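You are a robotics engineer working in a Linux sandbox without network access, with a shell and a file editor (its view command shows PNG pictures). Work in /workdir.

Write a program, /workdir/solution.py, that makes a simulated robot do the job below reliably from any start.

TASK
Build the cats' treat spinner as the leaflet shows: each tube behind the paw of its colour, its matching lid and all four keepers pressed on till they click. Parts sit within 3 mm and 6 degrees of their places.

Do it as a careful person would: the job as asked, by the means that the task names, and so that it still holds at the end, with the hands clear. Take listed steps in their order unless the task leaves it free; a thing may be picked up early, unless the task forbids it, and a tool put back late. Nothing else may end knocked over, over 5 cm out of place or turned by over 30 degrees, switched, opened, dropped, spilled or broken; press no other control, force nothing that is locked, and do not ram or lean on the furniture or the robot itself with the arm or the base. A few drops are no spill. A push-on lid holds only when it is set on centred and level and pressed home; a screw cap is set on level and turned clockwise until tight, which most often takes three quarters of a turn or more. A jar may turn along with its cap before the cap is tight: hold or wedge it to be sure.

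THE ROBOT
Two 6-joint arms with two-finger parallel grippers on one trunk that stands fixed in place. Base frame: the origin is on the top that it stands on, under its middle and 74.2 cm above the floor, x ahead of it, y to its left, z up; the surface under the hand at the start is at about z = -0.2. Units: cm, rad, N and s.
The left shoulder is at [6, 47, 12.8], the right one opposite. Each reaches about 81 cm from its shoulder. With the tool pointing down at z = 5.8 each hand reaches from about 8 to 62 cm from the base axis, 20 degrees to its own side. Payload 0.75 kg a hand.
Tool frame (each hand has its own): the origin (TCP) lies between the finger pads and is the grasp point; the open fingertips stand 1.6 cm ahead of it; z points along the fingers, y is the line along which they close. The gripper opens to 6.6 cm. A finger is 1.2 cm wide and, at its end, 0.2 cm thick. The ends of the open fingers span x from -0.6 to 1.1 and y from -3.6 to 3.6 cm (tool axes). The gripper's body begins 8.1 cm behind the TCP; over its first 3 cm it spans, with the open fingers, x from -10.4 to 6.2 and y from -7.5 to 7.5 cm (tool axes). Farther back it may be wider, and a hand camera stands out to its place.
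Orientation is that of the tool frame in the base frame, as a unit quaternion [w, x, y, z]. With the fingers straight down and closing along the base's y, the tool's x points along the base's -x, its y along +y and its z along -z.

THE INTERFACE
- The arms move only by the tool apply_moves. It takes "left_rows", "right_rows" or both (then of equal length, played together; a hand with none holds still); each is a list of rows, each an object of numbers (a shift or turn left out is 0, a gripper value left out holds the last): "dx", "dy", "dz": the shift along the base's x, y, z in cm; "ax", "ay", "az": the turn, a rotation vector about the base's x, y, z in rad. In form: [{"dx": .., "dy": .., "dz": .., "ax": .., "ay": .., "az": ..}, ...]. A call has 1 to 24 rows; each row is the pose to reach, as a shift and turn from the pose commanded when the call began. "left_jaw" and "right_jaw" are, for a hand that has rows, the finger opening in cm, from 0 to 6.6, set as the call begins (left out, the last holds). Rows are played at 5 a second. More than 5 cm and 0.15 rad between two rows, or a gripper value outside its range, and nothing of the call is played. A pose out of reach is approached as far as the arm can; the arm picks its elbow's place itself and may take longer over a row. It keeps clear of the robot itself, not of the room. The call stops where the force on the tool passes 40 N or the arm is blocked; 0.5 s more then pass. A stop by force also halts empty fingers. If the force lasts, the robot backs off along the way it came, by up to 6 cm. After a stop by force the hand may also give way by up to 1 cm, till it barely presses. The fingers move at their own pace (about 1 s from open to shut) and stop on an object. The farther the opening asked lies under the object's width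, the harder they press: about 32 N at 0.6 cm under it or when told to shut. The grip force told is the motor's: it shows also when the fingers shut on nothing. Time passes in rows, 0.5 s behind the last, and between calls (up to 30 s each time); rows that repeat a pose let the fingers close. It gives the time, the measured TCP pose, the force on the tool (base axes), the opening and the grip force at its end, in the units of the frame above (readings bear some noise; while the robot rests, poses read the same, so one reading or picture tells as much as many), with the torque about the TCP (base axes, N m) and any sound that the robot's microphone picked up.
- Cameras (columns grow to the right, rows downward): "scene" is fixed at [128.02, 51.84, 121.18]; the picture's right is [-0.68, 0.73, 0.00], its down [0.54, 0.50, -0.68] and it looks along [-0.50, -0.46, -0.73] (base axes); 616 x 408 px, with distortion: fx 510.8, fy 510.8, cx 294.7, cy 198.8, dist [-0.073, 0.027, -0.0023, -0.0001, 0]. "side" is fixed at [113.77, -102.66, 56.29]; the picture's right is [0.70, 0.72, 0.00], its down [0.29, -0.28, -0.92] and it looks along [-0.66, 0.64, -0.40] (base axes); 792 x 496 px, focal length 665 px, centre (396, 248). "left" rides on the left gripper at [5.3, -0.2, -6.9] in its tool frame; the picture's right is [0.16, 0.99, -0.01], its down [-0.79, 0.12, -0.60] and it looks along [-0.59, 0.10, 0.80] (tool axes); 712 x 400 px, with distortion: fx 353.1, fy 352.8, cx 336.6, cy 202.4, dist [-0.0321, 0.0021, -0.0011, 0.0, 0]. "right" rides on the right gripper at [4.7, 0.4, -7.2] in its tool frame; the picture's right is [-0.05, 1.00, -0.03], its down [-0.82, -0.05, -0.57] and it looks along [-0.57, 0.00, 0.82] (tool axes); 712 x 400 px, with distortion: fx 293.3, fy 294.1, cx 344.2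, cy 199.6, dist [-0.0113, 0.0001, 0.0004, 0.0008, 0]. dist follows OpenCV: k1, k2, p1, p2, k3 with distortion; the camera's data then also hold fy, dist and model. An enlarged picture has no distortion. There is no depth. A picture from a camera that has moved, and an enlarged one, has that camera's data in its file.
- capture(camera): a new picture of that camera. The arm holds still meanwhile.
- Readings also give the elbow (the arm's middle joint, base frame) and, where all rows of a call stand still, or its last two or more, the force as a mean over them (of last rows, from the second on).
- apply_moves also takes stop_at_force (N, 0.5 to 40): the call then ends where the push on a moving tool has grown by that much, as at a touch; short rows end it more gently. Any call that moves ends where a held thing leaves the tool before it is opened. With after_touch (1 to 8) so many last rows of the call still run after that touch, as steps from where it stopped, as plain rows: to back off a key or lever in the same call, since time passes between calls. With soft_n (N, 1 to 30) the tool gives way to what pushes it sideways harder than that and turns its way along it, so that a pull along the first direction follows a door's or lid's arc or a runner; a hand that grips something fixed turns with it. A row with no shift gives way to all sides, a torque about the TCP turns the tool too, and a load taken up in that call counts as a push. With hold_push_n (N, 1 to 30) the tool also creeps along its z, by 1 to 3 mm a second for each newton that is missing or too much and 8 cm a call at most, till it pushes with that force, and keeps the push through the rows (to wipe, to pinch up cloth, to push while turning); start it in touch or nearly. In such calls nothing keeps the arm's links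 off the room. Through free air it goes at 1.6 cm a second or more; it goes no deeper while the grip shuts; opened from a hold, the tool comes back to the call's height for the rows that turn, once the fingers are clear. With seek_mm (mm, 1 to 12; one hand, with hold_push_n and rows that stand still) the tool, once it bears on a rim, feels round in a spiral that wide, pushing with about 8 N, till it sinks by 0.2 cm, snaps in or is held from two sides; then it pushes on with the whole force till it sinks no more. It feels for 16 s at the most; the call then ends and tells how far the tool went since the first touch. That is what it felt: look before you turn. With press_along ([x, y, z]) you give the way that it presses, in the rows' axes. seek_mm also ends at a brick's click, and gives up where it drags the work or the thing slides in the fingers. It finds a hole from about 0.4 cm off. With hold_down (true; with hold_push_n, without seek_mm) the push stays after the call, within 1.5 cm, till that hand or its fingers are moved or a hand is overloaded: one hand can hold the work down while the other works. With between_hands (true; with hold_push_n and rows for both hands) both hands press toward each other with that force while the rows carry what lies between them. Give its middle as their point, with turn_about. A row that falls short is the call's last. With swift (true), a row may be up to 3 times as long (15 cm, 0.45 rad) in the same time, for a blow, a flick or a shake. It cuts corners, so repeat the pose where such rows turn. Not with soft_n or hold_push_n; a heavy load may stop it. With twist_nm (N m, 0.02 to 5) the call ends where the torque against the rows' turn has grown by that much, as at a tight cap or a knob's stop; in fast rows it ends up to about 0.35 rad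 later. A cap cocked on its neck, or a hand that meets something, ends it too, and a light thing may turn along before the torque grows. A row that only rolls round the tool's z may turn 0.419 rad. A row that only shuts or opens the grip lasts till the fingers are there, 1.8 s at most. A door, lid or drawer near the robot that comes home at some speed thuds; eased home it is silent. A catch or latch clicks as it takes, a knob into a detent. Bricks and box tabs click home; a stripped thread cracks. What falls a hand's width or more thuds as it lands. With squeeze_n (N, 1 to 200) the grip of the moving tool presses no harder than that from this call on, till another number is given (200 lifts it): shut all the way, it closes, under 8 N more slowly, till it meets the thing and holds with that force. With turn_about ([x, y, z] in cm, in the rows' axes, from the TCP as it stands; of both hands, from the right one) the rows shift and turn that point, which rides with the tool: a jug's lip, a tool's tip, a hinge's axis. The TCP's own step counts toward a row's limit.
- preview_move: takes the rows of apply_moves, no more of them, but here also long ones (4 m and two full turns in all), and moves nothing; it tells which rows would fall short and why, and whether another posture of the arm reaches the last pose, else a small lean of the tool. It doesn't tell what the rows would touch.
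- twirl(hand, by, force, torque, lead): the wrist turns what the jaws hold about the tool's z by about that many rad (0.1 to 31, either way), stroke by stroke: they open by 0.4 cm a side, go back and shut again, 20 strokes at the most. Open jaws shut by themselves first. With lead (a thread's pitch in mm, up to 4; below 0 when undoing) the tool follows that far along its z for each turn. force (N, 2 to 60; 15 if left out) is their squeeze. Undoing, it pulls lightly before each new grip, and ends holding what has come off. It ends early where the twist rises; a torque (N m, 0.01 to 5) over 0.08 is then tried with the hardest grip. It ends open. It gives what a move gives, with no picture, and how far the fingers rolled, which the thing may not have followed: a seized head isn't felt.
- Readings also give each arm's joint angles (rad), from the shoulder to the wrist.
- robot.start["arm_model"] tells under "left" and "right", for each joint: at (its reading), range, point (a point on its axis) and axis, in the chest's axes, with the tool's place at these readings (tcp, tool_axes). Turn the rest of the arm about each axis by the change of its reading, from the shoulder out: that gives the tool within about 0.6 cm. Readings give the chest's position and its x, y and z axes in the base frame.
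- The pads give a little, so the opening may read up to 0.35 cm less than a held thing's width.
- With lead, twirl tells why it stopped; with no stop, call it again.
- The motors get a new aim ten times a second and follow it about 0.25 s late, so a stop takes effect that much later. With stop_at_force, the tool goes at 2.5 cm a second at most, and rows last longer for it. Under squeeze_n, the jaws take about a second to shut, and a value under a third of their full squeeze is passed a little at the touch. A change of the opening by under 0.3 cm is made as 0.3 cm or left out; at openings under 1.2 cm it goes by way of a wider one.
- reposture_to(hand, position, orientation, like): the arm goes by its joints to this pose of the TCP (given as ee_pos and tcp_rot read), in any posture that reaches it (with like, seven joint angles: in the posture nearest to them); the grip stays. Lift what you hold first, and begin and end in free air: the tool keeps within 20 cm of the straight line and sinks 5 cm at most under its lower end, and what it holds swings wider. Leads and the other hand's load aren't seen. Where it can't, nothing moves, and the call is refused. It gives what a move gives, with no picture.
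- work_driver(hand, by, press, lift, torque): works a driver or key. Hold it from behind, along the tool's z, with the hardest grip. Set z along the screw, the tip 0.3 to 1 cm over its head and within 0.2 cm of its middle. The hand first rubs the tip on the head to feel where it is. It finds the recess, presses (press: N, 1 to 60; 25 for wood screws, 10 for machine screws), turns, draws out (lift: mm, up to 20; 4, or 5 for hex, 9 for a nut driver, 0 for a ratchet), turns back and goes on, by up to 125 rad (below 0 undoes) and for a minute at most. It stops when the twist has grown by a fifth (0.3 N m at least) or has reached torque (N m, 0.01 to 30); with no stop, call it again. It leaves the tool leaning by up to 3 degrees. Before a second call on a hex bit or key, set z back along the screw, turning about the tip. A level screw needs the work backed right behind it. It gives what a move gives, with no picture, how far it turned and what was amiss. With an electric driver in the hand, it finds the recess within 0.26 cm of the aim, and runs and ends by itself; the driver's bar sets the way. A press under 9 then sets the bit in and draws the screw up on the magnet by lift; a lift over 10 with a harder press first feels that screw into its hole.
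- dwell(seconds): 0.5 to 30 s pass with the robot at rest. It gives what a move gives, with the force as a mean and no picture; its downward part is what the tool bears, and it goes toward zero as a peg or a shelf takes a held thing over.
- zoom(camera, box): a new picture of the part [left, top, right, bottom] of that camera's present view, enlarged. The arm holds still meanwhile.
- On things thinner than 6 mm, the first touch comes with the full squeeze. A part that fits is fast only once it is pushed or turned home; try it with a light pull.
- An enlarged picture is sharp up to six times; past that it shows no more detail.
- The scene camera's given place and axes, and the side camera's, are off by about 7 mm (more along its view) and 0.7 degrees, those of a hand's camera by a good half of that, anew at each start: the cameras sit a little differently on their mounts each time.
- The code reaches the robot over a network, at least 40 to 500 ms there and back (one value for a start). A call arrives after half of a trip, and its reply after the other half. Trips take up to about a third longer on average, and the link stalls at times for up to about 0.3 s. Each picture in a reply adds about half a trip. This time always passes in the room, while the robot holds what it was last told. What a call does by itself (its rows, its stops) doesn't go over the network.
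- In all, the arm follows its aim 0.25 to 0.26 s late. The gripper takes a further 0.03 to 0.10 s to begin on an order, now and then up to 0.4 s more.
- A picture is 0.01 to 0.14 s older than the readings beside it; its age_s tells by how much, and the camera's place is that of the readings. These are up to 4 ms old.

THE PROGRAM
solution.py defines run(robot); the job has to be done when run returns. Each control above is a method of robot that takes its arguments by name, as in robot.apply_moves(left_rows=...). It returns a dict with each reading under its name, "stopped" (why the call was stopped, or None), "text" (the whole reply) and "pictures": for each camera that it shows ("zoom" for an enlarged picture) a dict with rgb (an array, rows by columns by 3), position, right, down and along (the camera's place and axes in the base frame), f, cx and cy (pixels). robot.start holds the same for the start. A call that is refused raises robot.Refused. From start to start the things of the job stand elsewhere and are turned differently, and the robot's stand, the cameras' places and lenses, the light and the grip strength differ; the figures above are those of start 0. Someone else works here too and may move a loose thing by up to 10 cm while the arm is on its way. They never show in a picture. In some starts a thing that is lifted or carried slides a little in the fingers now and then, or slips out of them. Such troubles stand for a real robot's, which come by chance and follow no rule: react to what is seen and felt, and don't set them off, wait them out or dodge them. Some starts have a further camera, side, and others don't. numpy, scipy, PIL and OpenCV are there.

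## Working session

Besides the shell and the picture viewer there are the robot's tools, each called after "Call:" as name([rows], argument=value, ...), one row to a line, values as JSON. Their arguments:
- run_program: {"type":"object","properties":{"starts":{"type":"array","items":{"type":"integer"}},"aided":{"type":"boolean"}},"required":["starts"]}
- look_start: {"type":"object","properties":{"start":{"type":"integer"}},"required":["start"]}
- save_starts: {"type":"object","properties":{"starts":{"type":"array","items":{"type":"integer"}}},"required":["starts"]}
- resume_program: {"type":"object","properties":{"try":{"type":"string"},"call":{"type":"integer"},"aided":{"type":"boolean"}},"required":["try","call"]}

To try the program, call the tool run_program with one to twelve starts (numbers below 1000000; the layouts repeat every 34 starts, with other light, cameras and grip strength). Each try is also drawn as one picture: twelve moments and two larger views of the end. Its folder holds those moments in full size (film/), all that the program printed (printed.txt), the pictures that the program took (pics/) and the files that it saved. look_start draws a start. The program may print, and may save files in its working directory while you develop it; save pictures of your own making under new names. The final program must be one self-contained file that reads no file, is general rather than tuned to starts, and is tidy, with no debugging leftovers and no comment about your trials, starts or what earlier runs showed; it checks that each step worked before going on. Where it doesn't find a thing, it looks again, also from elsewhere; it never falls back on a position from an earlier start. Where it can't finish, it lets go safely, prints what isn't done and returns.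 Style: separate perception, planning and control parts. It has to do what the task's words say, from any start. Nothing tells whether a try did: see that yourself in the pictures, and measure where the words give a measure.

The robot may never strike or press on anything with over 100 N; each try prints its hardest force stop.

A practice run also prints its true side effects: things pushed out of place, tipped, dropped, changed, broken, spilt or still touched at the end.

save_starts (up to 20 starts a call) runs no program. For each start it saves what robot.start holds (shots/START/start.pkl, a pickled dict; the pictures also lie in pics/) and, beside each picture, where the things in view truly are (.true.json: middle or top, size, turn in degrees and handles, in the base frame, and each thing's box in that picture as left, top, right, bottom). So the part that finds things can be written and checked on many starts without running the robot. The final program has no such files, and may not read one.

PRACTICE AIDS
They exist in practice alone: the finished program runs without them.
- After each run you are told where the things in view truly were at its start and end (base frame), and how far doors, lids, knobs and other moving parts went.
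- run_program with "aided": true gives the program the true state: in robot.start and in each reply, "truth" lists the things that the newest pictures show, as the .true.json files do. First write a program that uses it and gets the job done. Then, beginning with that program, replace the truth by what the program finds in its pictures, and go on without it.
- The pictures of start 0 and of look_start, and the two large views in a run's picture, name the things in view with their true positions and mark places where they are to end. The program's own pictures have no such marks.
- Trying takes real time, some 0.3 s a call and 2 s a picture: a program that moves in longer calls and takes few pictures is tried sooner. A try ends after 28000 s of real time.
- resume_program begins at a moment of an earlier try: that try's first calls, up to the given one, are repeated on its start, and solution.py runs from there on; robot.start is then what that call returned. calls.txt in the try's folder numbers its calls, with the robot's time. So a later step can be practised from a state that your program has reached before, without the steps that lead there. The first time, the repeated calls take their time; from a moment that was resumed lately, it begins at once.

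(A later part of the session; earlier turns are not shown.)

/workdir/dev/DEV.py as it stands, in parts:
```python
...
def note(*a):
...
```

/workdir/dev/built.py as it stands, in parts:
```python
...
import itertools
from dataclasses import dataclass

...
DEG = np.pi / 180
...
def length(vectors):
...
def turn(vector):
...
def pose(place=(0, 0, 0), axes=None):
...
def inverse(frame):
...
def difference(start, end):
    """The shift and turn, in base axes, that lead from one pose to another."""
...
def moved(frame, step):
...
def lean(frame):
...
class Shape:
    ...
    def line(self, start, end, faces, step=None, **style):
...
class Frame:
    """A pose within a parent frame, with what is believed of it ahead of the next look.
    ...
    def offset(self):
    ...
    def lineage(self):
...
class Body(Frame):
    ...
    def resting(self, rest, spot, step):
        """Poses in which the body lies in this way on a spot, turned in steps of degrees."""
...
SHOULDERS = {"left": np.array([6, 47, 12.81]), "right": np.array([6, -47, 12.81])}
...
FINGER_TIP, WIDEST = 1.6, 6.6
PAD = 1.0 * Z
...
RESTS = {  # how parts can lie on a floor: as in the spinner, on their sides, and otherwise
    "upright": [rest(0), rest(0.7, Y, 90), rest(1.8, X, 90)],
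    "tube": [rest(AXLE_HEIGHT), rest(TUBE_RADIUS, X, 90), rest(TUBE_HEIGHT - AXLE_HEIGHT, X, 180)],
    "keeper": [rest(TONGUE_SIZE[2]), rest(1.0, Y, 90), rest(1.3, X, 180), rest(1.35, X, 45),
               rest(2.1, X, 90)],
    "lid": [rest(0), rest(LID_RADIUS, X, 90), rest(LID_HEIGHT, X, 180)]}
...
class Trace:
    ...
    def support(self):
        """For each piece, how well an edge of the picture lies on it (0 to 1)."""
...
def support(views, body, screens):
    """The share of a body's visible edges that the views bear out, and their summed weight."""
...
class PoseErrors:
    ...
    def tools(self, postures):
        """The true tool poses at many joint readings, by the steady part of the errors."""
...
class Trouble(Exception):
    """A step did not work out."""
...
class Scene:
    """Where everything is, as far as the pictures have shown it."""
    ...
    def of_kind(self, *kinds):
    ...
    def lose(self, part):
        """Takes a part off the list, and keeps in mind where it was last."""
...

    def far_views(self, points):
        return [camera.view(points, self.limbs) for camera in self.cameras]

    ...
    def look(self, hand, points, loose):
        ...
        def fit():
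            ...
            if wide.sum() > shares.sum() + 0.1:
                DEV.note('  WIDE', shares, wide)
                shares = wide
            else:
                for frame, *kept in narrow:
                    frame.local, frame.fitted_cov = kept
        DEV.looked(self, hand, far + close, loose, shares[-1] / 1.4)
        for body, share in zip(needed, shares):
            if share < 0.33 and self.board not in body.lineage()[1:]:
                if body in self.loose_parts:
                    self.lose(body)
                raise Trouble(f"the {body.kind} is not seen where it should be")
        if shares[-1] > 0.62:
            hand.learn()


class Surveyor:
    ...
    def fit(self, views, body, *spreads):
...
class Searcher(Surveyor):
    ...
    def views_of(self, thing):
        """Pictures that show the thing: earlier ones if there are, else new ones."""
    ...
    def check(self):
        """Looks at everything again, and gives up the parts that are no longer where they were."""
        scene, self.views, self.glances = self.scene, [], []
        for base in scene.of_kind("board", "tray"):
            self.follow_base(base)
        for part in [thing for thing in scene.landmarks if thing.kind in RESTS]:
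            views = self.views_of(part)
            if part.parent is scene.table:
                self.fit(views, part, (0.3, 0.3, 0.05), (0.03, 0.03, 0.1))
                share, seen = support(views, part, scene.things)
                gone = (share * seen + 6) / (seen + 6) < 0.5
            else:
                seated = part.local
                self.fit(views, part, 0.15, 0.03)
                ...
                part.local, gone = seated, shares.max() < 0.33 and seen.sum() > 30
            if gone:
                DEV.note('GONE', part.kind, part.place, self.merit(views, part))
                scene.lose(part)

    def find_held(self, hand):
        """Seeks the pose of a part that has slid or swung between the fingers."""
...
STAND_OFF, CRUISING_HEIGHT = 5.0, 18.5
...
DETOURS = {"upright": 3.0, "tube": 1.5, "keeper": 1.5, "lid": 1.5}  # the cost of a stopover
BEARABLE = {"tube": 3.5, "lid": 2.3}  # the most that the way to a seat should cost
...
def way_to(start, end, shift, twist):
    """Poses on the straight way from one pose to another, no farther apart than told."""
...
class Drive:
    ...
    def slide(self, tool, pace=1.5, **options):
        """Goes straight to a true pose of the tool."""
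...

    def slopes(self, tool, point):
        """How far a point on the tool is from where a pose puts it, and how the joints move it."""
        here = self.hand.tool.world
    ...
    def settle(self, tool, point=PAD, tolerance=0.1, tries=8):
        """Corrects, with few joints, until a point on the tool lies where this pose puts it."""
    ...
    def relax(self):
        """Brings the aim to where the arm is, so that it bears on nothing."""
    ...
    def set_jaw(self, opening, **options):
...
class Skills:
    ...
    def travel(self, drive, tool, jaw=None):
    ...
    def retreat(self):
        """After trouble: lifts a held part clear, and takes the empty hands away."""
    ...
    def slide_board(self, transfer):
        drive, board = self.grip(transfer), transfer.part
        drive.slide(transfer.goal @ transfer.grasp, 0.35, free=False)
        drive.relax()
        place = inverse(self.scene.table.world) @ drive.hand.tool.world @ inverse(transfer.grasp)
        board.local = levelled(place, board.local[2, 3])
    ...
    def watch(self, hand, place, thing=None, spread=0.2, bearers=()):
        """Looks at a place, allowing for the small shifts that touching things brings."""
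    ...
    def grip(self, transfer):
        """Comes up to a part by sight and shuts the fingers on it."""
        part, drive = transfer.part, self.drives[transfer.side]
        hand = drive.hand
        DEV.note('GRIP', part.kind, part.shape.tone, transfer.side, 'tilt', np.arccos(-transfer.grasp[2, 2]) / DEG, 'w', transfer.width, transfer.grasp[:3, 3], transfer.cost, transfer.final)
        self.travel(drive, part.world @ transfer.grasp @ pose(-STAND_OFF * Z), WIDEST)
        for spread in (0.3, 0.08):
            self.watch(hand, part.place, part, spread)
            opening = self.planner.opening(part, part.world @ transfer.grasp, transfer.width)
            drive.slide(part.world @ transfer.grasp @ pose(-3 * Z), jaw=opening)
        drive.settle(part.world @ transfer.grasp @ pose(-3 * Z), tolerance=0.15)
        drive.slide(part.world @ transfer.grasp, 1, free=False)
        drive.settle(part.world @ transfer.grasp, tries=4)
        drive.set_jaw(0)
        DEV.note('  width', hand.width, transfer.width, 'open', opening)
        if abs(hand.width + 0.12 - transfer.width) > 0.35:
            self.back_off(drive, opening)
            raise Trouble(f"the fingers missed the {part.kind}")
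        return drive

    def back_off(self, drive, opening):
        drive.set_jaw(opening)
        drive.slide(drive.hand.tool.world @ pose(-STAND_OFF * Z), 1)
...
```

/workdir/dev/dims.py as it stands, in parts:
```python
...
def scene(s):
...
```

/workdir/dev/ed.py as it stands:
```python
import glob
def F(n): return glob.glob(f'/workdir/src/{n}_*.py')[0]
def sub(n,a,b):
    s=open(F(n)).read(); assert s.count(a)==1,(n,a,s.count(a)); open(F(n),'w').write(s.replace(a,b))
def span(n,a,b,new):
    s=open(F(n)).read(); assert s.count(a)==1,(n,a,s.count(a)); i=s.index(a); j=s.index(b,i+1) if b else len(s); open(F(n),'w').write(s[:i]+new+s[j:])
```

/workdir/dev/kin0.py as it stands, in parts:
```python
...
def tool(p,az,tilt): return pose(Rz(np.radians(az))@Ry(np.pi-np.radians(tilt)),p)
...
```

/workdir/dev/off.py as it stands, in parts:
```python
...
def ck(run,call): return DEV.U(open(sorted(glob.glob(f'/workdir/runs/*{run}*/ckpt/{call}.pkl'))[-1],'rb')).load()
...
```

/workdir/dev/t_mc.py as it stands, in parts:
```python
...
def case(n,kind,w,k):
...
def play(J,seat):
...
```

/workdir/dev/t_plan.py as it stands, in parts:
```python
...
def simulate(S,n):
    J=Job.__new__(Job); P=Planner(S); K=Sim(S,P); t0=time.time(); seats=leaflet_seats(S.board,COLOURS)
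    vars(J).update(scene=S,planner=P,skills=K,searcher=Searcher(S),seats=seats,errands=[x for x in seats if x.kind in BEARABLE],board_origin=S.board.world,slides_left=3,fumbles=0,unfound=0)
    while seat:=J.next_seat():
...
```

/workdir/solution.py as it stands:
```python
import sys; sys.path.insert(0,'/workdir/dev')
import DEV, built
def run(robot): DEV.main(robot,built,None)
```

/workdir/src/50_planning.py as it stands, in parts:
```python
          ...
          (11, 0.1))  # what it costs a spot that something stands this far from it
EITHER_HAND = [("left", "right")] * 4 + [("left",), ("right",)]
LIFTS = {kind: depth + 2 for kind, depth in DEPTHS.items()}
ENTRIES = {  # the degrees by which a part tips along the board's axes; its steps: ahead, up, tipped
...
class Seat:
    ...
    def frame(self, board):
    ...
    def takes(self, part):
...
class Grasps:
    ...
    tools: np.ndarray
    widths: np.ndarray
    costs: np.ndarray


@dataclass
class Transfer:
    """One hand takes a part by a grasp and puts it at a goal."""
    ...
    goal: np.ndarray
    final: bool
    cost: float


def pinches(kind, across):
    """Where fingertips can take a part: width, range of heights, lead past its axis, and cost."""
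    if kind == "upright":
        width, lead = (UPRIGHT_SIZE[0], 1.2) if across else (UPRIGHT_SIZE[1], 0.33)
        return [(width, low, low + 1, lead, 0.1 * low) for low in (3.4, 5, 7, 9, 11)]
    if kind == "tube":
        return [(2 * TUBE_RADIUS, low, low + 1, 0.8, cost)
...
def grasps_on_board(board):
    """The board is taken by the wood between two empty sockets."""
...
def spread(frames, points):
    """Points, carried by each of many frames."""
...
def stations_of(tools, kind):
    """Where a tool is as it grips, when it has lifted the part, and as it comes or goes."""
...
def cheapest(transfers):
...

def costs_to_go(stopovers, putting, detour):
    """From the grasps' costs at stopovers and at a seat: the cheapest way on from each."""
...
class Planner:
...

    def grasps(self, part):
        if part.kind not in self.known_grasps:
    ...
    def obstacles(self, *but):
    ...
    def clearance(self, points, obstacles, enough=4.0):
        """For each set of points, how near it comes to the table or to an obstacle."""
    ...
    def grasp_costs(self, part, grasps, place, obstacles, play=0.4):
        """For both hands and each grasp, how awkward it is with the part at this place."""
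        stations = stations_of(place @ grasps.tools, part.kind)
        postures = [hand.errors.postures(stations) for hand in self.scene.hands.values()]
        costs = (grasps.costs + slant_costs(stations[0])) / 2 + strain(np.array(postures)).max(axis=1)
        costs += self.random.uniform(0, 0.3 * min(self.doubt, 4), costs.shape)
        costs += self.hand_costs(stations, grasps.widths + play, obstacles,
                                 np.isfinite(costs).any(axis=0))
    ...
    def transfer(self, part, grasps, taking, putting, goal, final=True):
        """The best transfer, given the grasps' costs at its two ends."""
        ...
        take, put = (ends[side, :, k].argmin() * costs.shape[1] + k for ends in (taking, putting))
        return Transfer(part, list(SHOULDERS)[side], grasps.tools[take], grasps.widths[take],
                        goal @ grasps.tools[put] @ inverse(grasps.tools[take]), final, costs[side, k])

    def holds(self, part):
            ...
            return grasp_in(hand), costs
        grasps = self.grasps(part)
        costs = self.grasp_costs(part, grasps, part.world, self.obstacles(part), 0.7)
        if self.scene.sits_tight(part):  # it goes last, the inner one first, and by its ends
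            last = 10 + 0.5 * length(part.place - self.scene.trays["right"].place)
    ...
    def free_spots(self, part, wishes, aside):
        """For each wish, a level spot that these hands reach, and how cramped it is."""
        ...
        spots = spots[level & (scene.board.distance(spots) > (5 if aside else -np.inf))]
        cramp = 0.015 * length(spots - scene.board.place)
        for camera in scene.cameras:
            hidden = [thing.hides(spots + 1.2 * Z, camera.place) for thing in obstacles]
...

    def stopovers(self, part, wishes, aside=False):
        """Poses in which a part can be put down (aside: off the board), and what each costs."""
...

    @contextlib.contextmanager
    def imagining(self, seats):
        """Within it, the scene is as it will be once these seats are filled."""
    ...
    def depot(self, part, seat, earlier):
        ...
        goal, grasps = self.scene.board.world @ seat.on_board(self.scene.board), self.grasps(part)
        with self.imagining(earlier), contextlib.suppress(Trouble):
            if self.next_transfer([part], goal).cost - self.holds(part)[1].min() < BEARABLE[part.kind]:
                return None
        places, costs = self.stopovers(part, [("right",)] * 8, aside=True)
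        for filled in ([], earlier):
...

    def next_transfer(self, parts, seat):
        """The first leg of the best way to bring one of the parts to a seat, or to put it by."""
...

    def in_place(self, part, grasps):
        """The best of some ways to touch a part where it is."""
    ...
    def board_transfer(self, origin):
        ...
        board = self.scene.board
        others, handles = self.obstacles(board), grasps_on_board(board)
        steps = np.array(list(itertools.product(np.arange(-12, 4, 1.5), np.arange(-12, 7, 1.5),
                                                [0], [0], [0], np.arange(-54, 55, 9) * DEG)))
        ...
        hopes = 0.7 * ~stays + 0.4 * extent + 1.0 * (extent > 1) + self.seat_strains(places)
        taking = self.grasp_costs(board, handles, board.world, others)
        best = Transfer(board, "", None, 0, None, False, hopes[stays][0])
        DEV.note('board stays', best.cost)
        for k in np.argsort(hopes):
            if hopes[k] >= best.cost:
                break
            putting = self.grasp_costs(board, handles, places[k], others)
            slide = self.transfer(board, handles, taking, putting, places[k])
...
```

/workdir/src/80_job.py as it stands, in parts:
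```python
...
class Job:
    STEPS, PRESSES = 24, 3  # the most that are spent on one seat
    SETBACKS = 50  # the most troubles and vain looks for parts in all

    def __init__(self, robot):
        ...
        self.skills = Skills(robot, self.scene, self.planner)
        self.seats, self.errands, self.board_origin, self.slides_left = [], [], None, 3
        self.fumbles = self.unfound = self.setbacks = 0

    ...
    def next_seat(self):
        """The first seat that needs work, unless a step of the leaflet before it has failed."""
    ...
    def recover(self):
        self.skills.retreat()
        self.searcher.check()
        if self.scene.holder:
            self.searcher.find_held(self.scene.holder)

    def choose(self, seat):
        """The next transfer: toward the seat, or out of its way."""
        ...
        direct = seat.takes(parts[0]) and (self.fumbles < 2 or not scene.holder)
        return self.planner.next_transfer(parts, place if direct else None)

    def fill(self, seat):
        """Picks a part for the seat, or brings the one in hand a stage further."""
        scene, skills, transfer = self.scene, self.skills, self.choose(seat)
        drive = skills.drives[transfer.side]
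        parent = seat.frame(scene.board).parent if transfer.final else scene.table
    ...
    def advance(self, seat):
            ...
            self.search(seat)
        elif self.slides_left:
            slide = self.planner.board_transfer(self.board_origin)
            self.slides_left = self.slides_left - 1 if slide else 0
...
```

```bash
cd /workdir/dev; python3 - <<'E'
from ed import *
sub('50','''    widths: np.ndarray
    costs: np.ndarray
''','''    widths: np.ndarray
    costs: np.ndarray
    skew: tuple = SKEWS[0]
''')
sub('50','''    final: bool
    cost: float

''','''    final: bool
    cost: float
    skew: tuple = SKEWS[0]


def skewed(tools, skew):
    """Tool poses, turned about their pads; as the jaws shut, they bring a part into line."""
    return tools @ pose(PAD, turn(np.multiply(skew, DEG))) @ pose(-PAD)

''')
sub('50','''EITHER_HAND = [("left", "right")] * 4 + [("left",), ("right",)]
''','''BOTH_HANDS, EACH_HAND = [("left", "right")], [("left",), ("right",)]
SKEWS = list(itertools.product((0, 18, -18), [0], (0, 20, -20)))
''')
sub('50','''stations = stations_of(place @ grasps.tools, part.kind)''','''stations = stations_of(place @ skewed(grasps.tools, grasps.skew), part.kind)''')
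sub('50','''        return Transfer(part, list(SHOULDERS)[side], grasps.tools[take], grasps.widths[take],
                        goal @ grasps.tools[put] @ inverse(grasps.tools[take]), final, costs[side, k])
''','''        goal = goal @ grasps.tools[put] @ inverse(grasps.tools[take])
        return Transfer(part, list(SHOULDERS)[side], grasps.tools[take], grasps.widths[take],
                        goal, final, costs[side, k], grasps.skew)
''')
span('50','''        grasps = self.grasps(part)
        costs = self.grasp_costs(part, grasps, part.world, self.obstacles(part), 0.7)''','''        if self.scene.sits_tight''','''        grasps, obstacles = self.grasps(part), self.obstacles(part)
        costs = self.grasp_costs(part, grasps, part.world, obstacles, 0.7)
        for skew in SKEWS[1:] if costs.min() > 3.5 else ():
            others = replace(grasps, skew=skew)
            other_costs = 2 + self.grasp_costs(part, others, part.world, obstacles, 1.1)
            if other_costs.min() < costs.min():
                grasps, costs = others, other_costs
''')
span('50','    def stopovers(self','    @contextlib','''    def stopovers(self, part, ways, wishes, aside):
        """Poses in which a part can be put down (aside: off the board), and what each costs."""
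        places, cramps = [], []
        for (spot, cramp), way in itertools.product(self.free_spots(part, wishes, aside), ways):
            poses = np.array(part.resting(way, spot, 45))
            skins = spread(poses, part.size * part.shape.skin) + 0.5 * Z
            for place in poses[self.clearance(skins, self.obstacles(part), 1) > 0.35]:
                places.append(place)
                cramps.append(cramp)
        return places, 0.3 * (np.array(cramps) - min(cramps, default=0))

''')
sub('50','''self.stopovers(part, [("right",)] * 8, aside=True)''','''self.stopovers(part, RESTS[part.kind][:1], [("right",)] * 8, aside=True)''')
sub('50','''        cramp = 0.015 * length(spots - scene.board.place)
''','''        cramp = 0.015 * length(spots - scene.board.place) + self.whims(len(spots))
''')
sub('50','''        costs += self.random.uniform(0, 0.3 * min(self.doubt, 4), costs.shape)
''','''        costs += self.whims(costs.shape)
''')
sub('50','''    def grasps(self, part):''','''    def whims(self, shape):
        return self.random.uniform(0, 0.3 * min(self.doubt, 4), shape)

    def grasps(self, part):''')
span('50','    def next_transfer(self','    def in_place(','''    def legs_to_stopovers(self, part, hold, putting, ways, wishes):
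        """Transfers to stopovers, with the cost of the way on to a seat, if there is one."""
        (grasps, taking), obstacles, legs = hold, self.obstacles(part), []
        places, cramps = self.stopovers(part, ways, wishes, aside=putting is None)
        regrasps = [self.grasp_costs(part, self.grasps(part), place, obstacles) for place in places]
        remaining = (map(lean, places) if putting is None
                     else costs_to_go(regrasps, putting, self.detour(part)))
        for place, cramp, there, onward in zip(places, cramps, regrasps, remaining):
            if self.scene.holder:
                there = self.grasp_costs(part, grasps, place, obstacles)
            legs.append(self.transfer(part, grasps, taking, there, place, False))
            legs[-1].cost += cramp + onward
        return legs

    def detour(self, part):
        return DETOURS[part.kind] + 1.5 * bool(self.scene.holder)

    def next_transfer(self, parts, seat):
        """The first leg of the best way to bring one of the parts to a seat, or to put it by."""
        holds = {part: self.holds(part) for part in parts}
        part = min(parts, key=lambda part: holds[part][1].min() + 3 * lean(part.world))
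        (grasps, taking), legs, putting, ideal = holds[part], [], None, 0
        if seat is not None:
            putting = direct = self.grasp_costs(part, self.grasps(part), seat, self.obstacles(part))
            if self.scene.holder:
                direct = self.grasp_costs(part, grasps, seat, self.obstacles(part))
            legs = [self.transfer(each, *holds[each], direct, seat) for each in parts]
            ideal = taking.min() + putting.min()
            DEV.note('plan', part.kind, 'take', taking.min(axis=(1, 2)), grasps.skew, 'put', putting.min(axis=(1, 2)), 'direct', least_cost(legs))
        ways, quarter_turns = RESTS[part.kind], np.digitize(lean(part.world) / DEG, (25, 135))
        if least_cost(legs) > ideal + self.detour(part):
            legs += self.legs_to_stopovers(part, holds[part], putting, ways[:1 + quarter_turns],
                                           4 * BOTH_HANDS + EACH_HAND)
        if least_cost(legs) > ideal + 20:
            DEV.note('plan wide', least_cost(legs))
            legs += self.legs_to_stopovers(part, holds[part], putting, ways,
                                           3 * (BOTH_HANDS + EACH_HAND))
        if np.isinf(least_cost(legs)):
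            raise Trouble(f"no hand can bring the {part.kind} to its place")
        return cheapest(legs)

''')
sub('50','''def costs_to_go(''','''def least_cost(transfers):
    return min((transfer.cost for transfer in transfers), default=np.inf)


def costs_to_go(''')
span('70','        part, drive = transfer.part, self.drives[transfer.side]\n        hand = drive.hand\n','    def back_off','''        part, drive = transfer.part, self.drives[transfer.side]
        hand, grasp = drive.hand, Frame(skewed(transfer.grasp, transfer.skew), part)
        DEV.note('GRIP', part.kind, part.shape.tone, transfer.side, 'tilt', np.arccos(-transfer.grasp[2, 2]) / DEG, 'w', transfer.width, transfer.grasp[:3, 3], transfer.skew, transfer.cost, transfer.final)
        self.travel(drive, grasp.world @ pose(-STAND_OFF * Z), WIDEST)
        for leeway in (0.3, 0.08):
            self.watch(hand, part.place, part, leeway)
            opening = self.planner.opening(part, grasp.world, transfer.width)
            drive.slide(grasp.world @ pose(-3 * Z), jaw=opening + 0.4 * any(transfer.skew))
        drive.settle(grasp.world @ pose(-3 * Z), tolerance=0.15)
        drive.slide(grasp.world, 1, free=False)
        drive.settle(grasp.world, tries=4)
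        drive.set_jaw(0)
        DEV.note('  width', hand.width, transfer.width, 'open', opening)
        if abs(hand.width + 0.12 - transfer.width) > 0.35:
            self.back_off(drive, opening)
            self.scene.distrust([part])
            raise Trouble(f"the fingers missed the {part.kind}")
        return drive

''')
sub('40','''    def far_views(self, points):''','''    def distrust(self, things):
        """Has those of some things that are loose parts sought anew."""
        for part in self.loose_parts:
            if part in things:
                self.lose(part)

    def far_views(self, points):''')
sub('40','''            if share < 0.33 and self.board not in body.lineage()[1:]:
                if body in self.loose_parts:
                    self.lose(body)
''','''            strayed = body in self.loose_parts and length(body.offset()[:3]) > 1
            if share < (0.6 if strayed else 0.33) and self.board not in body.lineage()[1:]:
                self.distrust([body])
''')
span('40','''            views = self.views_of(part)
            if part.parent is scene.table:''','''            if gone:''','''            views, before, loose = self.views_of(part), part.local, part.parent is scene.table
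            self.fit(views, part, *(((0.3, 0.3, 0.05), (0.03, 0.03, 0.1)) if loose else (0.15, 0.03)))
            shares, seen = np.transpose([support([view], part, scene.things) for view in views])
            if loose:
                gone = ((shares @ seen + 6) / (seen.sum() + 6) < 0.5
                        or np.any((shares * seen + 6) / (seen + 6) < 0.28))
            else:
                DEV.note('  seated', part.kind, shares, seen, part.offset()[:6] * [1, 1, 1, 57, 57, 57])
                part.local, gone = before, shares.max() < 0.33 and seen.sum() > 30
''')
sub('80','''        return self.planner.next_transfer(parts, place if direct else None)
''','''        try:
            return self.planner.next_transfer(parts, place if direct else None)
        except Trouble:
            scene.distrust(parts)
            raise
''')
sub('00','import dataclass','import dataclass, replace')
E
python3 build.py dev; grep -n "def resting" -A8 ../src/10*; sed -i 's/fumbles=0,unfound=0/fumbles=0,unfound=0,setbacks=0/' t_mc.py t_plan.py; sed -n 1,60p t_plan.py | cut -c1-220; cd ..; dev/x <<'E'
J=ck('047_start3435',740); S,P=J.scene,J.planner; t0=time.time(); t=J.choose(J.next_seat()); print(t.side,t.skew,t.cost,t.final,t.goal[:3,3],time.time()-t0)
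E
```

```text
258:    def resting(self, rest, spot, step):
259-        """Poses in which the body lies in this way on a spot, turned in steps of degrees."""
260-        local = pose(self.size * rest[:3, 3], rest[:3, :3])
261-        local[:2, 3] -= carry(local, self.size * (self.shape.low + self.shape.high) / 2)[:2]
262-        span = 360 / SYMMETRY[self.kind] if abs(rest[2, 2]) > 0.99 else 360
263-        return [pose(spot, turn(Z * angle * DEG)) @ local for angle in np.arange(0, span, step)]
264-
265-    def skin(self):
266-        return carry(self.world, self.size * self.shape.skin)
from off import *; from fake import Fake; import os
N=DEV.N
def world(n):
    R=Fake(n,True); DEV.quiet=True; S=Scene(R); V=Surveyor(S)
    tb=[t for t in R.truth if t['name']=='spinner board'][0]; s=tb['size'][0]/27
    f=f'../data/v{n}.pkl'
    S.table.local=pose(tb['foot_top_z'][0]*Z)
    S.things=[Body(k,sh,l,S.table,z) for sh,(k,l,z) in zip([tray_shape(True),tray_shape(False),leaflet_shape(),basket_shape()],pickle.load(open(f,'rb')))]
    S.trays=dict(zip(('right','left'),S.things))
    for t in R.truth:
        if t['name'] in N:
            k=N[t['name']]; sh=vars(built)[k+'_shape'](*([COLOURS[len(S.of_kind(k))%3]] if k in('tube','lid') else []))
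            S.things.append(Body(k,sh,pose((*t['centre'][:2],0 if k=='board' else s*(TRAY_FLOOR+RESTS[k][0][2,3]+.1*(k=='keeper'))),turn(Z*t['yaw']*DEG)),S.table,s))
    S.board=S.of_kind('board')[0]
    return S
class Sim:
    """skills that only plan their routes and teleport"""
    def __init__(s,S,P): s.S,s.P,s.out=S,P,[]; s.drives={k:type('D',(),dict(hand=h,side=k,clicked=False))() for k,h in S.hands.items()}; s.park()
    def put(s,h,j):
        h.joints=j; h.tool.local=tool_pose(h.side,j)
        for k,l in h.links.items(): l.local=link_poses(h.side,j)[k]
    def park(s,but=None):
        for k,h in s.S.hands.items():
            if h is not but:
                if but and length(h.joints-PARKED[k])>.2: s.P.route(h,PARKED[k],6.6)
                s.put(h,PARKED[k])
    def go(s,h,tool,w): s.park(h); j=h.errors.postures(tool); s.P.route(h,j,w); s.put(h,j)
    def slide_board(s,T): s.out.append('B'+T.side[0]+str((difference(s.S.board.world,T.goal)[[0,1,5]]*[1,1,57.3]).round(0).astype(int).tolist()).replace(' ','')); s.S.board.attach(s.S.table,T.goal)
    def pick(s,T):
        h=s.S.hands[T.side]; p=T.part; tool=p.world@T.grasp; s.go(h,tool@pose(-5*Z),6.6); h.tool.local=tool; p.attach(h.grip,p.world); h.held=p; h.width=T.width
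        s.put(h,h.errors.postures(shifted(tool,LIFTS[p.kind]*Z))); t=np.arccos(-tool[2,2])/DEG
        if p.kind in BEARABLE or T.cost>1.8 or t>45: s.out.append(f"{p.kind[0]}{T.side[0].upper()}"+(f'{t:.0f}' if t>40 else '')+('' if T.final else '>')+(f':{T.cost:.0f}' if T.cost>3.3-1.5*T.final else ''))
    def insert(s,d,goal): h=d.hand; s.tool=goal.world@inverse(h.held.world)@h.tool.world; s.go(h,shifted(s.tool,LIFTS[h.held.kind]*Z),h.width); h.tool.local=s.tool; d.clicked=True
    def release(s,d,parent): h=d.hand; h.held.attach(parent,h.held.world); h.held=None; s.put(h,h.errors.postures(s.tool@pose(-5*Z)))
    def set_down(s,d,goal): s.insert(d,goal); s.release(d,s.S.table)
def simulate(S,n):
    J=Job.__new__(Job); P=Planner(S); K=Sim(S,P); t0=time.time(); seats=leaflet_seats(S.board,COLOURS)
    vars(J).update(scene=S,planner=P,skills=K,searcher=Searcher(S),seats=seats,errands=[x for x in seats if x.kind in BEARABLE],board_origin=S.board.world,slides_left=3,fumbles=0,unfound=0,setbacks=0)
    while seat:=J.next_seat():
        seat.steps+=1
        try: J.advance(seat); P.doubt=0
        except Trouble as e:
            K.out.append('!!'+seat.kind[0]+('way' if 'way' in str(e) else 'plan')); P.doubt+=1; J.fumbles+=1
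            if P.doubt>2: break
    print(n,' '.join(K.out),'' if all(x.done for x in seats) else 'FAILED',f'{time.time()-t0:.0f}s',flush=True)
if __name__=='__main__':
  for n in map(int,sys.argv[1:]): simulate(world(n),n)
plan keeper take [ inf 2.47] (18, 0, 0) put [0.15 1.65] direct 4.7
right (18, 0, 0) 4.703064108391497 True [42.17  8.78 14.15] 2.1437363624572754
```

```bash
cd /workdir/dev; rm -f ../data/mc*.pkl; cat > t_mc2.py <<'E'
from t_mc import *
Scene.distrust=lambda *a:0
for n in map(int,sys.argv[1:]):
    res=''; bad=[]; t0=time.time()
    for kind,w,ks in (('keeper',3,(0,2,4,6,1)),('keeper',1,(0,2,1)),('keeper',0,(0,2)),('lid',0,(0,2,1)),('tube',0,(0,2)),('upright',0,(0,2)),('upright',1,(0,)),('tube',1,(0,))):
        for k in ks:
            J,seat,part=case(n,kind,w,k); at=part.centre; take=J.planner.holds(part)[1].min(); ok=play(J,seat); res+=str(min(9,(seat.steps-J.planner.doubt)//2)) if ok else 'X'
            if not ok: bad.append(f'({kind} {w},{k} {at[:2].round(0)} take {take:.1f} {" ".join(J.skills.out[:2])})')
        res+=' '
    print('MC',n,res,f'{time.time()-t0:.0f}s',*bad,flush=True)
E
OMP_NUM_THREADS=1 OPENBLAS_NUM_THREADS=1 nohup python3 t_mc2.py 1 5 22 3 9 12 14 19 26 31 7 17 > ../data/mc2.txt 2>&1 &
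python3 build.py dev 047_start3435 740
```

```text
(no output)
```

Call:
resume_program(try="047_start3435", call=740, aided=true)

```text
start 3435: the program ran to its end; ended at 1630 s after 423 calls; force stops 0; side effects: none; picture: runs/048_start3435/film.png
truly, at the start (base frame, cm): spinner board middle [54.1, 0.6, 0.7], turned 170.0 degrees; slotted upright middle [51.4, -38.7, 6.8], turned -88.0 degrees; slotted upright middle [51.2, -31.9, 6.8], turned -88.0 degrees; slotted upright middle [50.8, -22.5, 6.8], turned -103.0 degrees; slotted upright middle [50.8, -18.4, 6.8], turned -88.0 degrees; treat tube middle [44.0, 25.9, 5.1], turned 12.0 degrees; treat tube middle [49.9, 36.9, 5.1], turned -132.0 degrees; treat tube middle [50.1, 45.5, 5.1], turned 163.0 degrees; black keeper middle [63.6, -38.4, 1.5], turned 92.0 degrees; black keeper middle [63.4, -31.6, 1.5], turned 92.0 degrees; black keeper middle [63.6, -23.1, 1.5], turned -177.0 degrees; black keeper middle [63.0, -18.0, 1.5], turned 92.0 degrees; tube lid middle [58.4, 23.2, 0.5], turned -133.0 degrees; tube lid middle [58.4, 31.5, 0.5], turned 85.0 degrees; tube lid middle [61.2, 43.4, 0.5], turned 145.0 degrees; green shorts middle [36.4, -60.5, 2.9], its own corners (two of the hem, then the upper outer ends) [[32.7, -65.6, -0.1], [43.6, -62.9, -0.1], [45.4, -65.1, 2.3], [32.7, -69.9, 0.2]], the middle of its top edge [45.0, -60.8, 4.3], 20% lying open
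truly, at the end (base frame, cm): spinner board middle [50.7, 2.7, 0.7], turned 143.0 degrees; slotted upright middle [41.7, 9.4, 7.1], turned -37.0 degrees; slotted upright middle [59.6, -3.9, 7.1], turned -37.0 degrees; slotted upright middle [47.6, 5.0, 7.1], turned -37.0 degrees; slotted upright middle [53.7, 0.5, 7.1], turned -37.0 degrees; treat tube middle [56.6, -1.7, 9.7], turned -37.0 degrees; treat tube middle [50.6, 2.8, 9.7], turned 144.0 degrees; treat tube middle [44.6, 7.1, 9.7], turned 143.0 degrees; black keeper middle [47.6, 5.0, 13.8], turned 143.0 degrees; black keeper middle [53.7, 0.5, 13.8], turned 143.0 degrees; black keeper middle [41.7, 9.4, 13.8], turned 143.0 degrees; black keeper middle [59.6, -3.9, 13.8], turned 143.0 degrees; tube lid middle [33.6, -39.8, 0.0], turned -148.0 degrees; tube lid middle [50.6, 2.8, 14.7], turned 95.0 degrees; tube lid middle [44.6, 7.2, 14.7], turned 107.0 degrees; green shorts middle [36.4, -60.5, 2.9], its own corners (two of the hem, then the upper outer ends) [[32.7, -65.6, -0.1], [43.6, -62.9, -0.1], [45.4, -65.1, 2.3], [32.7, -69.9, 0.2]], the middle of its top edge [45.0, -60.8, 4.3], 20% lying open
```

```bash
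cd /workdir; dev/sum; cat data/mc2.txt
```

```text
048_start3435 kR50p14 
   [c789 l7] Trouble: no hand can bring the lid to its place.
   [c800 l7] FOUND lid [57.37 -2.15 13.61] 8.18 [.36 .36] TRUE err [-1.31 -33.11 13.43] tilt 0 foot,top [.38 1.7]
   [c800 l8] FOUND lid [57.35 -2.51 13.82] 7.14 [.32 .3] TRUE err [-1.34 -33.47 13.65] tilt 0 foot,top [.38 1.7]
   [c800 l9] FOUND lid [57.13 -1.97 13.8] 5.14 [.23 .25] TRUE err [-1.62 -32.91 13.64] tilt 0 foot,top [.38 1.7]
   [c800 l10] FOUND lid [57.45 -1.92 13.75] 3.31 [.37 .34] TRUE err [-1.29 -32.88 13.59] tilt 0 foot,top [.38 1.7]
   [c800 l11] FOUND lid [34.13 -39.91 -.48] 2.0 [.65 .5] TRUE err [.16 .37 -.14] tilt 0 foot,top [. 1.23]
   [c865 l12] Trouble: no hand can bring the lid to its place.
   [c875 l12] FOUND lid [34.51 -40.23 .02] 6.97 [.54 .39] TRUE err [.51 .14 .35] tilt 0 foot,top [. 1.23]
   [c875 l13] FOUND lid [34.13 -39.91 -.48] 2.43 [.66 .5] TRUE err [.17 .36 -.14] tilt 0 foot,top [. 1.23]
   [c890 l14] Trouble: no hand can bring the lid to its place.
   [c900 l14] FOUND lid [34.5 -40.2 .] 6.29 [.64 .44] TRUE err [.5 .16 .33] tilt 0 foot,top [. 1.23]
   [c908 l15] Trouble: no hand can bring the lid to its place.
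   [c918 l15] FOUND lid [34.54 -40.21 .04] 6.89 [.63 .43] TRUE er ..... 2 .43] TRUE err [.49 .12 .34] tilt 0 foot,top [. 1.23]
   [c1016 l21] Trouble: no hand can bring the lid to its place.
   [c1026 l21] FOUND lid [34.53 -40.25 .05] 7.1 [.63 .43] TRUE err [.53 .12 .38] tilt 0 foot,top [. 1.23]
   lL33!W28!W29!B29p9 lL24!B38p9 -l END calls 1163 real 1875 cpu 198 MB 520
1 Bl[-4,3,-27] uR42:2 uR42:4 tL42:2 tL tL kR50:2 kR42:3 kR42:3 kR50:4 lL42:2 lL lL
/workdir/dev/t_plan.py:31: RuntimeWarning: invalid value encountered in arccos
  s.put(h,h.errors.postures(shifted(tool,LIFTS[p.kind]*Z))); t=np.arccos(-tool[2,2])/DEG
MC 1 21221 22X 21 11X 11 11 2 1  157s (keeper 1,1 [55. -2.] take inf !plan !plan) (lid 0,1 [48. -1.] take 0.6 !plan !plan)
5 Br[-4,0,0] tL> tR lL> lR tL tL50 tR lL lL42 lR
MC 5 11112 11X 11 11X 11 11 1 1  137s (keeper 1,1 [ 50. -20.] take inf !plan !plan) (lid 0,1 [ 39. -19.] take inf !plan !plan)
22 Br[-12,-2,9] Br[-4,2,-27] tL> tR tL> tR lL>:4 lR lL>:4 lR uR:2 tL42 tR tR lL42 lR lR
MC 22 11111 1X2 11 11X 11 11 2 2  227s (keeper 1,2 [ 57. -46.] take inf !plan !plan) (lid 0,1 [ 33. -25.] take inf !plan !plan)
3 Br[-6,-6,-18] lL> lR tL> tR tL42 tL lR lL42 lL
MC 3 11113 222 11 111 11 11 1 1  129s
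9 Br[-12,6,54] lL> lR tL tL tL50:3 lL lL lR
MC 9 11111 13X 11 111 11 11 1 2  137s (keeper 1,1 [42. -9.] take inf !plan !plan)
12 Bl[-12,-2,-9] uR50:2 tL tL tL lL lL lL42
MC 12 11112 21X 11 11X 11 11 1 2  100s (keeper 1,1 [36. -9.] take inf !plan !plan) (lid 0,1 [51.  4.] take inf !plan !plan)
14 Bl[-9,-2,-54] tL42 tL tL lL42 lL lL
MC 14 1111X 33X 11 11X 11 11 X 2  130s (keeper 3,1 [38.  1.] take inf !plan !plan) (keeper 1,1 [29. -6.] take inf !plan !plan) (lid 0,1 [ 30. -10.] take inf !plan !plan) (upright 1,0 [ 37. -45.] take inf !plan !plan)
19 Br[-10,3,-45] lL> lR tL50:2 tL tL lR lL lL
MC 19 1111X 12X 11 11X 11 11 2 2  114s (keeper 3,1 [43. -3.] take inf !plan !plan) (keeper 1,1 [ 43. -14.] take inf !plan !plan) (lid 0,1 [42. -6.] take inf !plan !plan)
26 Br[-12,3,9] lL> lR tL tL tL> tR lL lL lR
MC 26 21114 22X 11 11X 22 11 1 2  202s (keeper 1,1 [31. -3.] take inf !plan !plan) (lid 0,1 [45. -3.] take inf !plan !plan)
31 Br[-12,2,-45] lL42>:4 lR tL> tR tL42 tL kR:17 lR lL42 lL
MC 31 11112 22X 11 111 11 11 1 2  138s (keeper 1,1 [ 34. -16.] take inf !plan !plan)
7 Br[-9,0,0] lL> lR tL tL tL50:2 lL lL42 lR
MC 7 1121X 11X 11 11X 11 11 1 2  114s (keeper 3,1 [38. -6.] take inf !plan !plan) (keeper 1,1 [45. -6.] take inf !plan !plan) (lid 0,1 [ 47. -14.] take inf !plan !plan)
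17 Br[-4,0,-18] lL> lR lL> lR tL> tR tR tL42 lR lR lL42
MC 17 11111 2X2 11 111 11 11 2 1  122s (keeper 1,2 [ 46. -41.] take inf !plan !plan)
```

```bash
cd /workdir; grep -E "^plan|depot" runs/048_start3435/log.txt | head -8; grep -E "^plan lid|depot|BOARD|board plan|board stays" runs/047_start3435/log.txt | head -24; dev/x <<'E'
J=ck('048_start3435',789); S,P=J.scene,J.planner; seat=J.next_seat(); part=([k for k in S.loose_parts if seat.takes(k)]+S.lost[-1:])[0]
print(part.place,lean(part.world)/DEG,S.table.place,[(t.kind,t.place) for t in S.of_kind('tray','basket','leaflet')])
g,c=P.holds(part); print(c.min(axis=(1,2)))
put=P.grasp_costs(part,P.grasps(part),seat.frame(S.board).world,P.obstacles(part))
T=np.r_[TILTS,-TILTS[1:]]/DEG
print(T[:9]); print(c[1].min(axis=0)[:9]); print(put[1].min(axis=0)[:9]); print(put[0].min(axis=0)[:9])
E
```

```text
plan keeper take [ inf 2.34] (18, 0, 0) put [0.03 1.57] direct 4.04
plan keeper take [inf  0.] (0, 0, 0) put [0.03 1.57] direct 1.9
plan lid take [ inf 0.34] (0, 0, 0) put [2.06  inf] direct inf
plan wide inf
plan lid take [ inf 0.58] (0, 0, 0) put [2.09  inf] direct inf
plan wide inf
plan lid take [ inf 0.65] (0, 0, 0) put [2.13  inf] direct inf
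plan wide inf
board stays 131.59
board plan 23.81 [ -3.     1.5  -26.86]
  BOARD off goal [0.89 0.54 5.07]
board stays 29.48
board plan 18.91 [-1.5  0.   0. ]
  BOARD off goal [0.81 0.53 0.83]
board stays 25.81
board plan 18.68 [-1.5  -1.5  -8.95]
  BOARD off goal [0.93 1.09 3.37]
depot 0.0 [ 31.   -29.     6.56]
plan lid take [0.14  inf] put [2.18  inf] direct 3.62
depot 0.52 [ 34.   -40.    -0.37]
plan lid take [0.14  inf] put [ inf 0.25] direct inf
plan lid take [ 0. inf] put [ inf 0.25] direct inf
plan lid take [0.35 0.43] put [ inf 0.25] direct 1.29
plan lid take [inf  0.] put [ inf 0.25] direct 0.85
plan lid take [0.15  inf] put [0.2 inf] direct 0.5
plan lid take [0.14  inf] put [0.06  inf] direct 0.24
[ 34.16 -39.94  -0.4 ] 0.3758735772789633 [-0.   -0.   -0.37] [('tray', array([ 57.33, -28.56,  -0.28])), ('tray', array([53.99, 33.13, -0.41])), ('leaflet', array([34.71,  3.55, -0.37])), ('basket', array([ 36.93, -61.48,  -0.37]))]
[ inf 0.37]
[ 0. 12. 24. 33. 42. 50. 60. 75. 90.]
[0.37 0.52 0.61 0.65 0.86 1.66  inf  inf  inf]
[inf inf inf inf inf inf inf inf inf]
[ inf  inf  inf  inf  inf 2.24  inf  inf  inf]
```

```bash
cd /workdir; ls runs/048_start3435/film; python3 dev/mont.py view/a.jpg 1 1400 runs/048_start3435/look/011.jpg runs/047_start3435/look/034.jpg
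```

```text
00_0s.png
01_47s.png
02_87s.png
03_170s.png
04_248s.png
05_395s.png
06_540s.png
07_788s.png
08_921s.png
09_1141s.png
10_1332s.png
11_1630s.png
```

View /workdir/view/a.jpg

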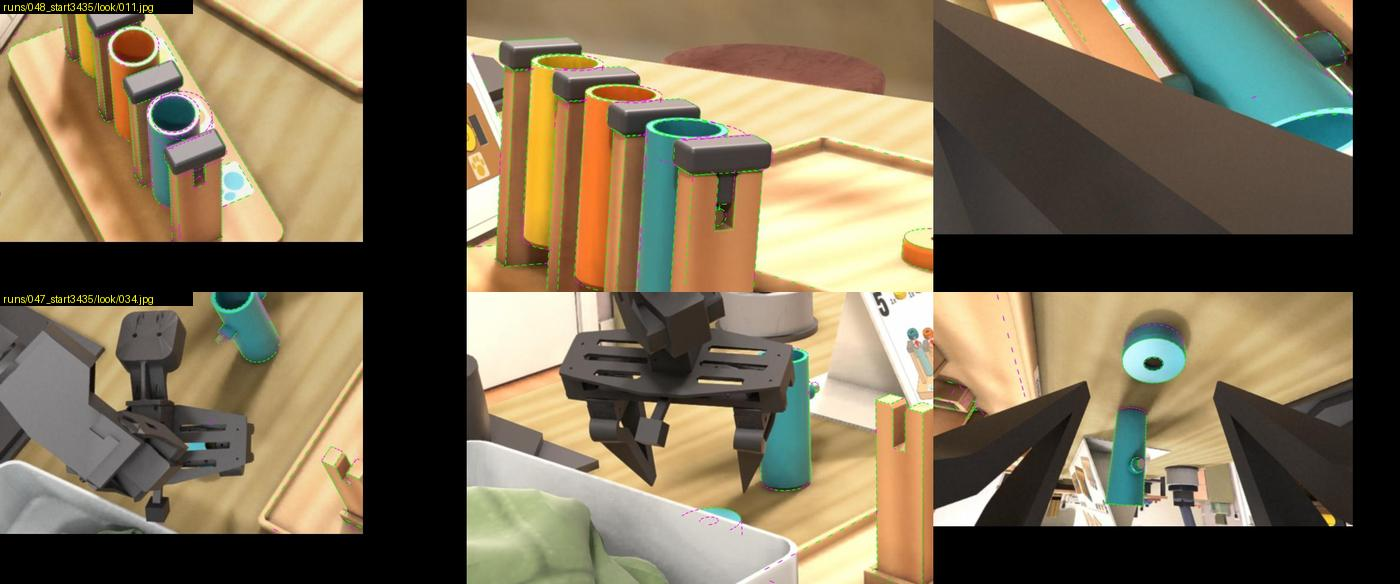

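```bash
cd /workdir; for d in runs/03[3-8]* runs/047*; do b=$(grep -E "BOARD off|follow board" $d/log.txt 2>/dev/null | head -5 | sed -E 's/ +/ /g; s/BOARD off goal//' | tr '\n' ' ' | cut -c1-150); s=$(grep "board stays" $d/log.txt 2>/dev/null| awk '{printf "%.0f ",$3}'); [ -n "$b" ] && echo "${d:5} $s $b"; done | sed -E 's/([^0-9])0\./\1./g' | tail -30; dev/x <<'E'
import os
for run in sorted(glob.glob('/workdir/runs/047*')):
  last=None; out=[]
  for k in range(2,140):
    try: r=rec(run[-13:],k)
    except Exception as e: continue
    T=r[-1]; held=r[1].held if len(r)>2 else None
    now=[(t['name'],np.array(t['centre'])) for t in T if t['name'] in DEV.N or 'tray' in t['name']]
    if last:
        for n,c in now:
            old=[x for m,x in last[0] if m==n]
            if len(old)<sum(m==n for m,_ in now): continue
            d=min(length(c-x) for x in old)
            if d>2 and DEV.N.get(n) not in (held and held.kind,last[1]): out.append(f'{k}:{n[-6:]} {d:.1f}')
    last=now,held and held.kind
  print(run[-13:],out)
E
```

```text
034_start3413 51 28 6    [ .74 -.69 -.92]   [ 1.03 -.83 -2.72] 
034_start3414 8 3    [ .15 -.07 .31] follow board [. . . . . .] .49 
034_start3415 51 8 7    [ .77 -.68 2.11]   [-.08 -.05 4.55] 
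034_start3416 11 7    [ .45 -.34 -5.71] 
036_start3417 6 5    [ .37 -.35 .02] 
036_start3418 15 6    [.37 .16 1.77] 
036_start3419 9 4    [ .39 -.46 -.02] 
036_start3420 52 5 3    [.56 .01 2.43]   [ .31 -.17 1.21] follow board [. . . . . .] .5 follow board [-3.99 -.31 -. -. -. .11] .27 
036_start3421 11 5    [ .9 -.69 -.8 ] 
036_start3422 56 11 8    [ .43 -.27 -1.11]   [ .41 -.4 -.37] 
036_start3423 15 4    [ .28 .17 -.74] 
036_start3424 12 5    [ .3 -.33 .38] follow board [. . . . . .] .32 
038_start3425 9 6 5    [ 1.16 -1. -4. ]   [ .2 -.27 -1.14] 
038_start3426 38 7 4  follow board [-6.62 -.37 . -. . -.01] .76   [ 1.06 -.37 -2.96] 
038_start3427 101 8 8    [1.93 1.29 7.03]   [2.04 1.49 7.09]   [1.24 .95 3.71] 
038_start3428 8 5    [ 1.12 -.74 -1.18] 
038_start3431 13 137 7  follow board [ 6.11 6.92 -. -. . .03] .82   [.15 .33 1.13]   [ .68 -.59 -.42] follow board [-6.35 -5.64 . . . 3.1 ] .19 follow board [-1
038_start3433 58 7    [-.56 .93 2.59] 
038_start3454 49 5 3    [.19 .04 4.09]   [ .07 -.26 3.86] follow board [. . . . . .] .49 follow board [-4.17 -.35 . . -. 2.88] .34 follow board [ . . . -
047_start3435 132 29 26    [.89 .54 5.07]   [.81 .53 .83]   [.93 1.09 3.37] 
047_start3439 9 5    [-.13 .28 .65] 
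047_start3458 12 5    [ .19 -.26 .55] 
047_start3465 13 5    [ .35 -.37 -.21] 
047_start3467 57 47 7    [ 1.36 2.12 10.92]   [-.13 .44 1.53] 
047_start3488 56 6 3    [.29 .55 5.79]   [.13 .45 6.34] 
047_start3435 ['4: board 3.0']
047_start3439 ['4: board 4.1', '109:be lid 5.1']
047_start3458 ['4: board 13.2']
047_start3465 ['4: board 11.7']
047_start3467 ['7: board 3.1']
047_start3488 ['4: board 9.4', '7: board 5.9']
```

```bash
cd /workdir/dev; python3 - <<'E'
from ed import *
span('50','''        with self.imagining(earlier), contextlib.suppress(Trouble):''','''        places, costs = self.stopovers''','''        from_here = np.inf
        with self.imagining(earlier), contextlib.suppress(Trouble):
            from_depot = 0.5 + self.grasp_costs(part, grasps, goal, self.obstacles(part))[1].min()
            from_here = self.next_transfer([part], goal).cost - self.holds(part)[1].min()
        if from_here <= max(from_depot, BEARABLE[part.kind]):
            return None
''')
sub('50','''        others, handles = self.obstacles(board), grasps_on_board(board)
''','''        others = [thing for thing in self.obstacles() if board not in thing.lineage()]
''')
sub('50','''        taking = self.grasp_costs(board, handles, board.world, others)
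''','''        handles = grasps_on_board(board)
        taking = self.grasp_costs(board, handles, board.world, self.obstacles(board))
''')
sub('50','''            if hopes[k] >= best.cost:
                break
            putting = self.grasp_costs(board''','''            if hopes[k] + 0.2 * taking.min() >= best.cost:
                break
            putting = self.grasp_costs(board''')
sub('70','''        drive.slide(transfer.goal @ transfer.grasp, 0.35, free=False)
        drive.relax()
''','''        drive.drag(transfer.goal @ transfer.grasp)
''')
sub('60','''    def slopes(self, tool, point):''','''    def drag(self, tool):
        """Slides a heavy thing along, then aims beyond by as much as the arm has trailed."""
        self.slide(tool, 0.35, free=False)
        most = np.array([1.5, 1.5, 0, 0, 0, 5 * DEG])
        trail = np.clip(difference(self.hand.tool.world, tool), -most, most)
        DEV.note('  BOARD trail', trail[[0, 1, 5]] * [1, 1, 57])
        self.play(way_to(self.aim, moved(self.aim, trail), 0.3, 0.03))
        self.relax()

    def slopes(self, tool, point):''')
sub('80','''        self.skills.retreat()
        self.searcher.check()
        if self.scene.holder:
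            self.searcher.find_held(self.scene.holder)
''','''        scene, before = self.scene, self.scene.board.place
        self.skills.retreat()
        self.searcher.check()
        if length(scene.board.place - before) > 1.5:
            self.slides_left = self.SLIDES
        if scene.holder:
            self.searcher.find_held(scene.holder)
''')
sub('80','''[], [], None, 3
''','''[], [], None, self.SLIDES
''')
sub('80','''    SETBACKS = 50''','''    SLIDES = 4  # the most that are spent on bringing the board within reach
    SETBACKS = 50''')
sub('80','''        elif self.slides_left:
''','''        elif self.slides_left and not self.scene.holder:
''')
E
python3 build.py dev; grep -n "def place" -B1 -A3 ../src/10*; grep -n "^def moved" -A5 ../src/10*; export OMP_NUM_THREADS=1 OPENBLAS_NUM_THREADS=1; (python3 -W ignore t_plan.py $(seq 0 2 33) > ../data/p0.txt 2>&1 & python3 -W ignore t_plan.py $(seq 1 2 33) > ../data/p1.txt 2>&1; wait); sort -n ../data/p[01].txt
```

```text
225-    @property
226:    def place(self):
227-        return self.world[:3, 3]
228-
229-
70:def moved(frame, step):
71-    return pose(frame[:3, 3] + step[:3], turn(step[3:]) @ frame[:3, :3])
72-
73-
74-def heading(vector):
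75-    return np.arctan2(vector[1], vector[0])
Still running in the background as job /tmp/bash_jobs.1000/1f2b1a550d61 (pid 6111).
```

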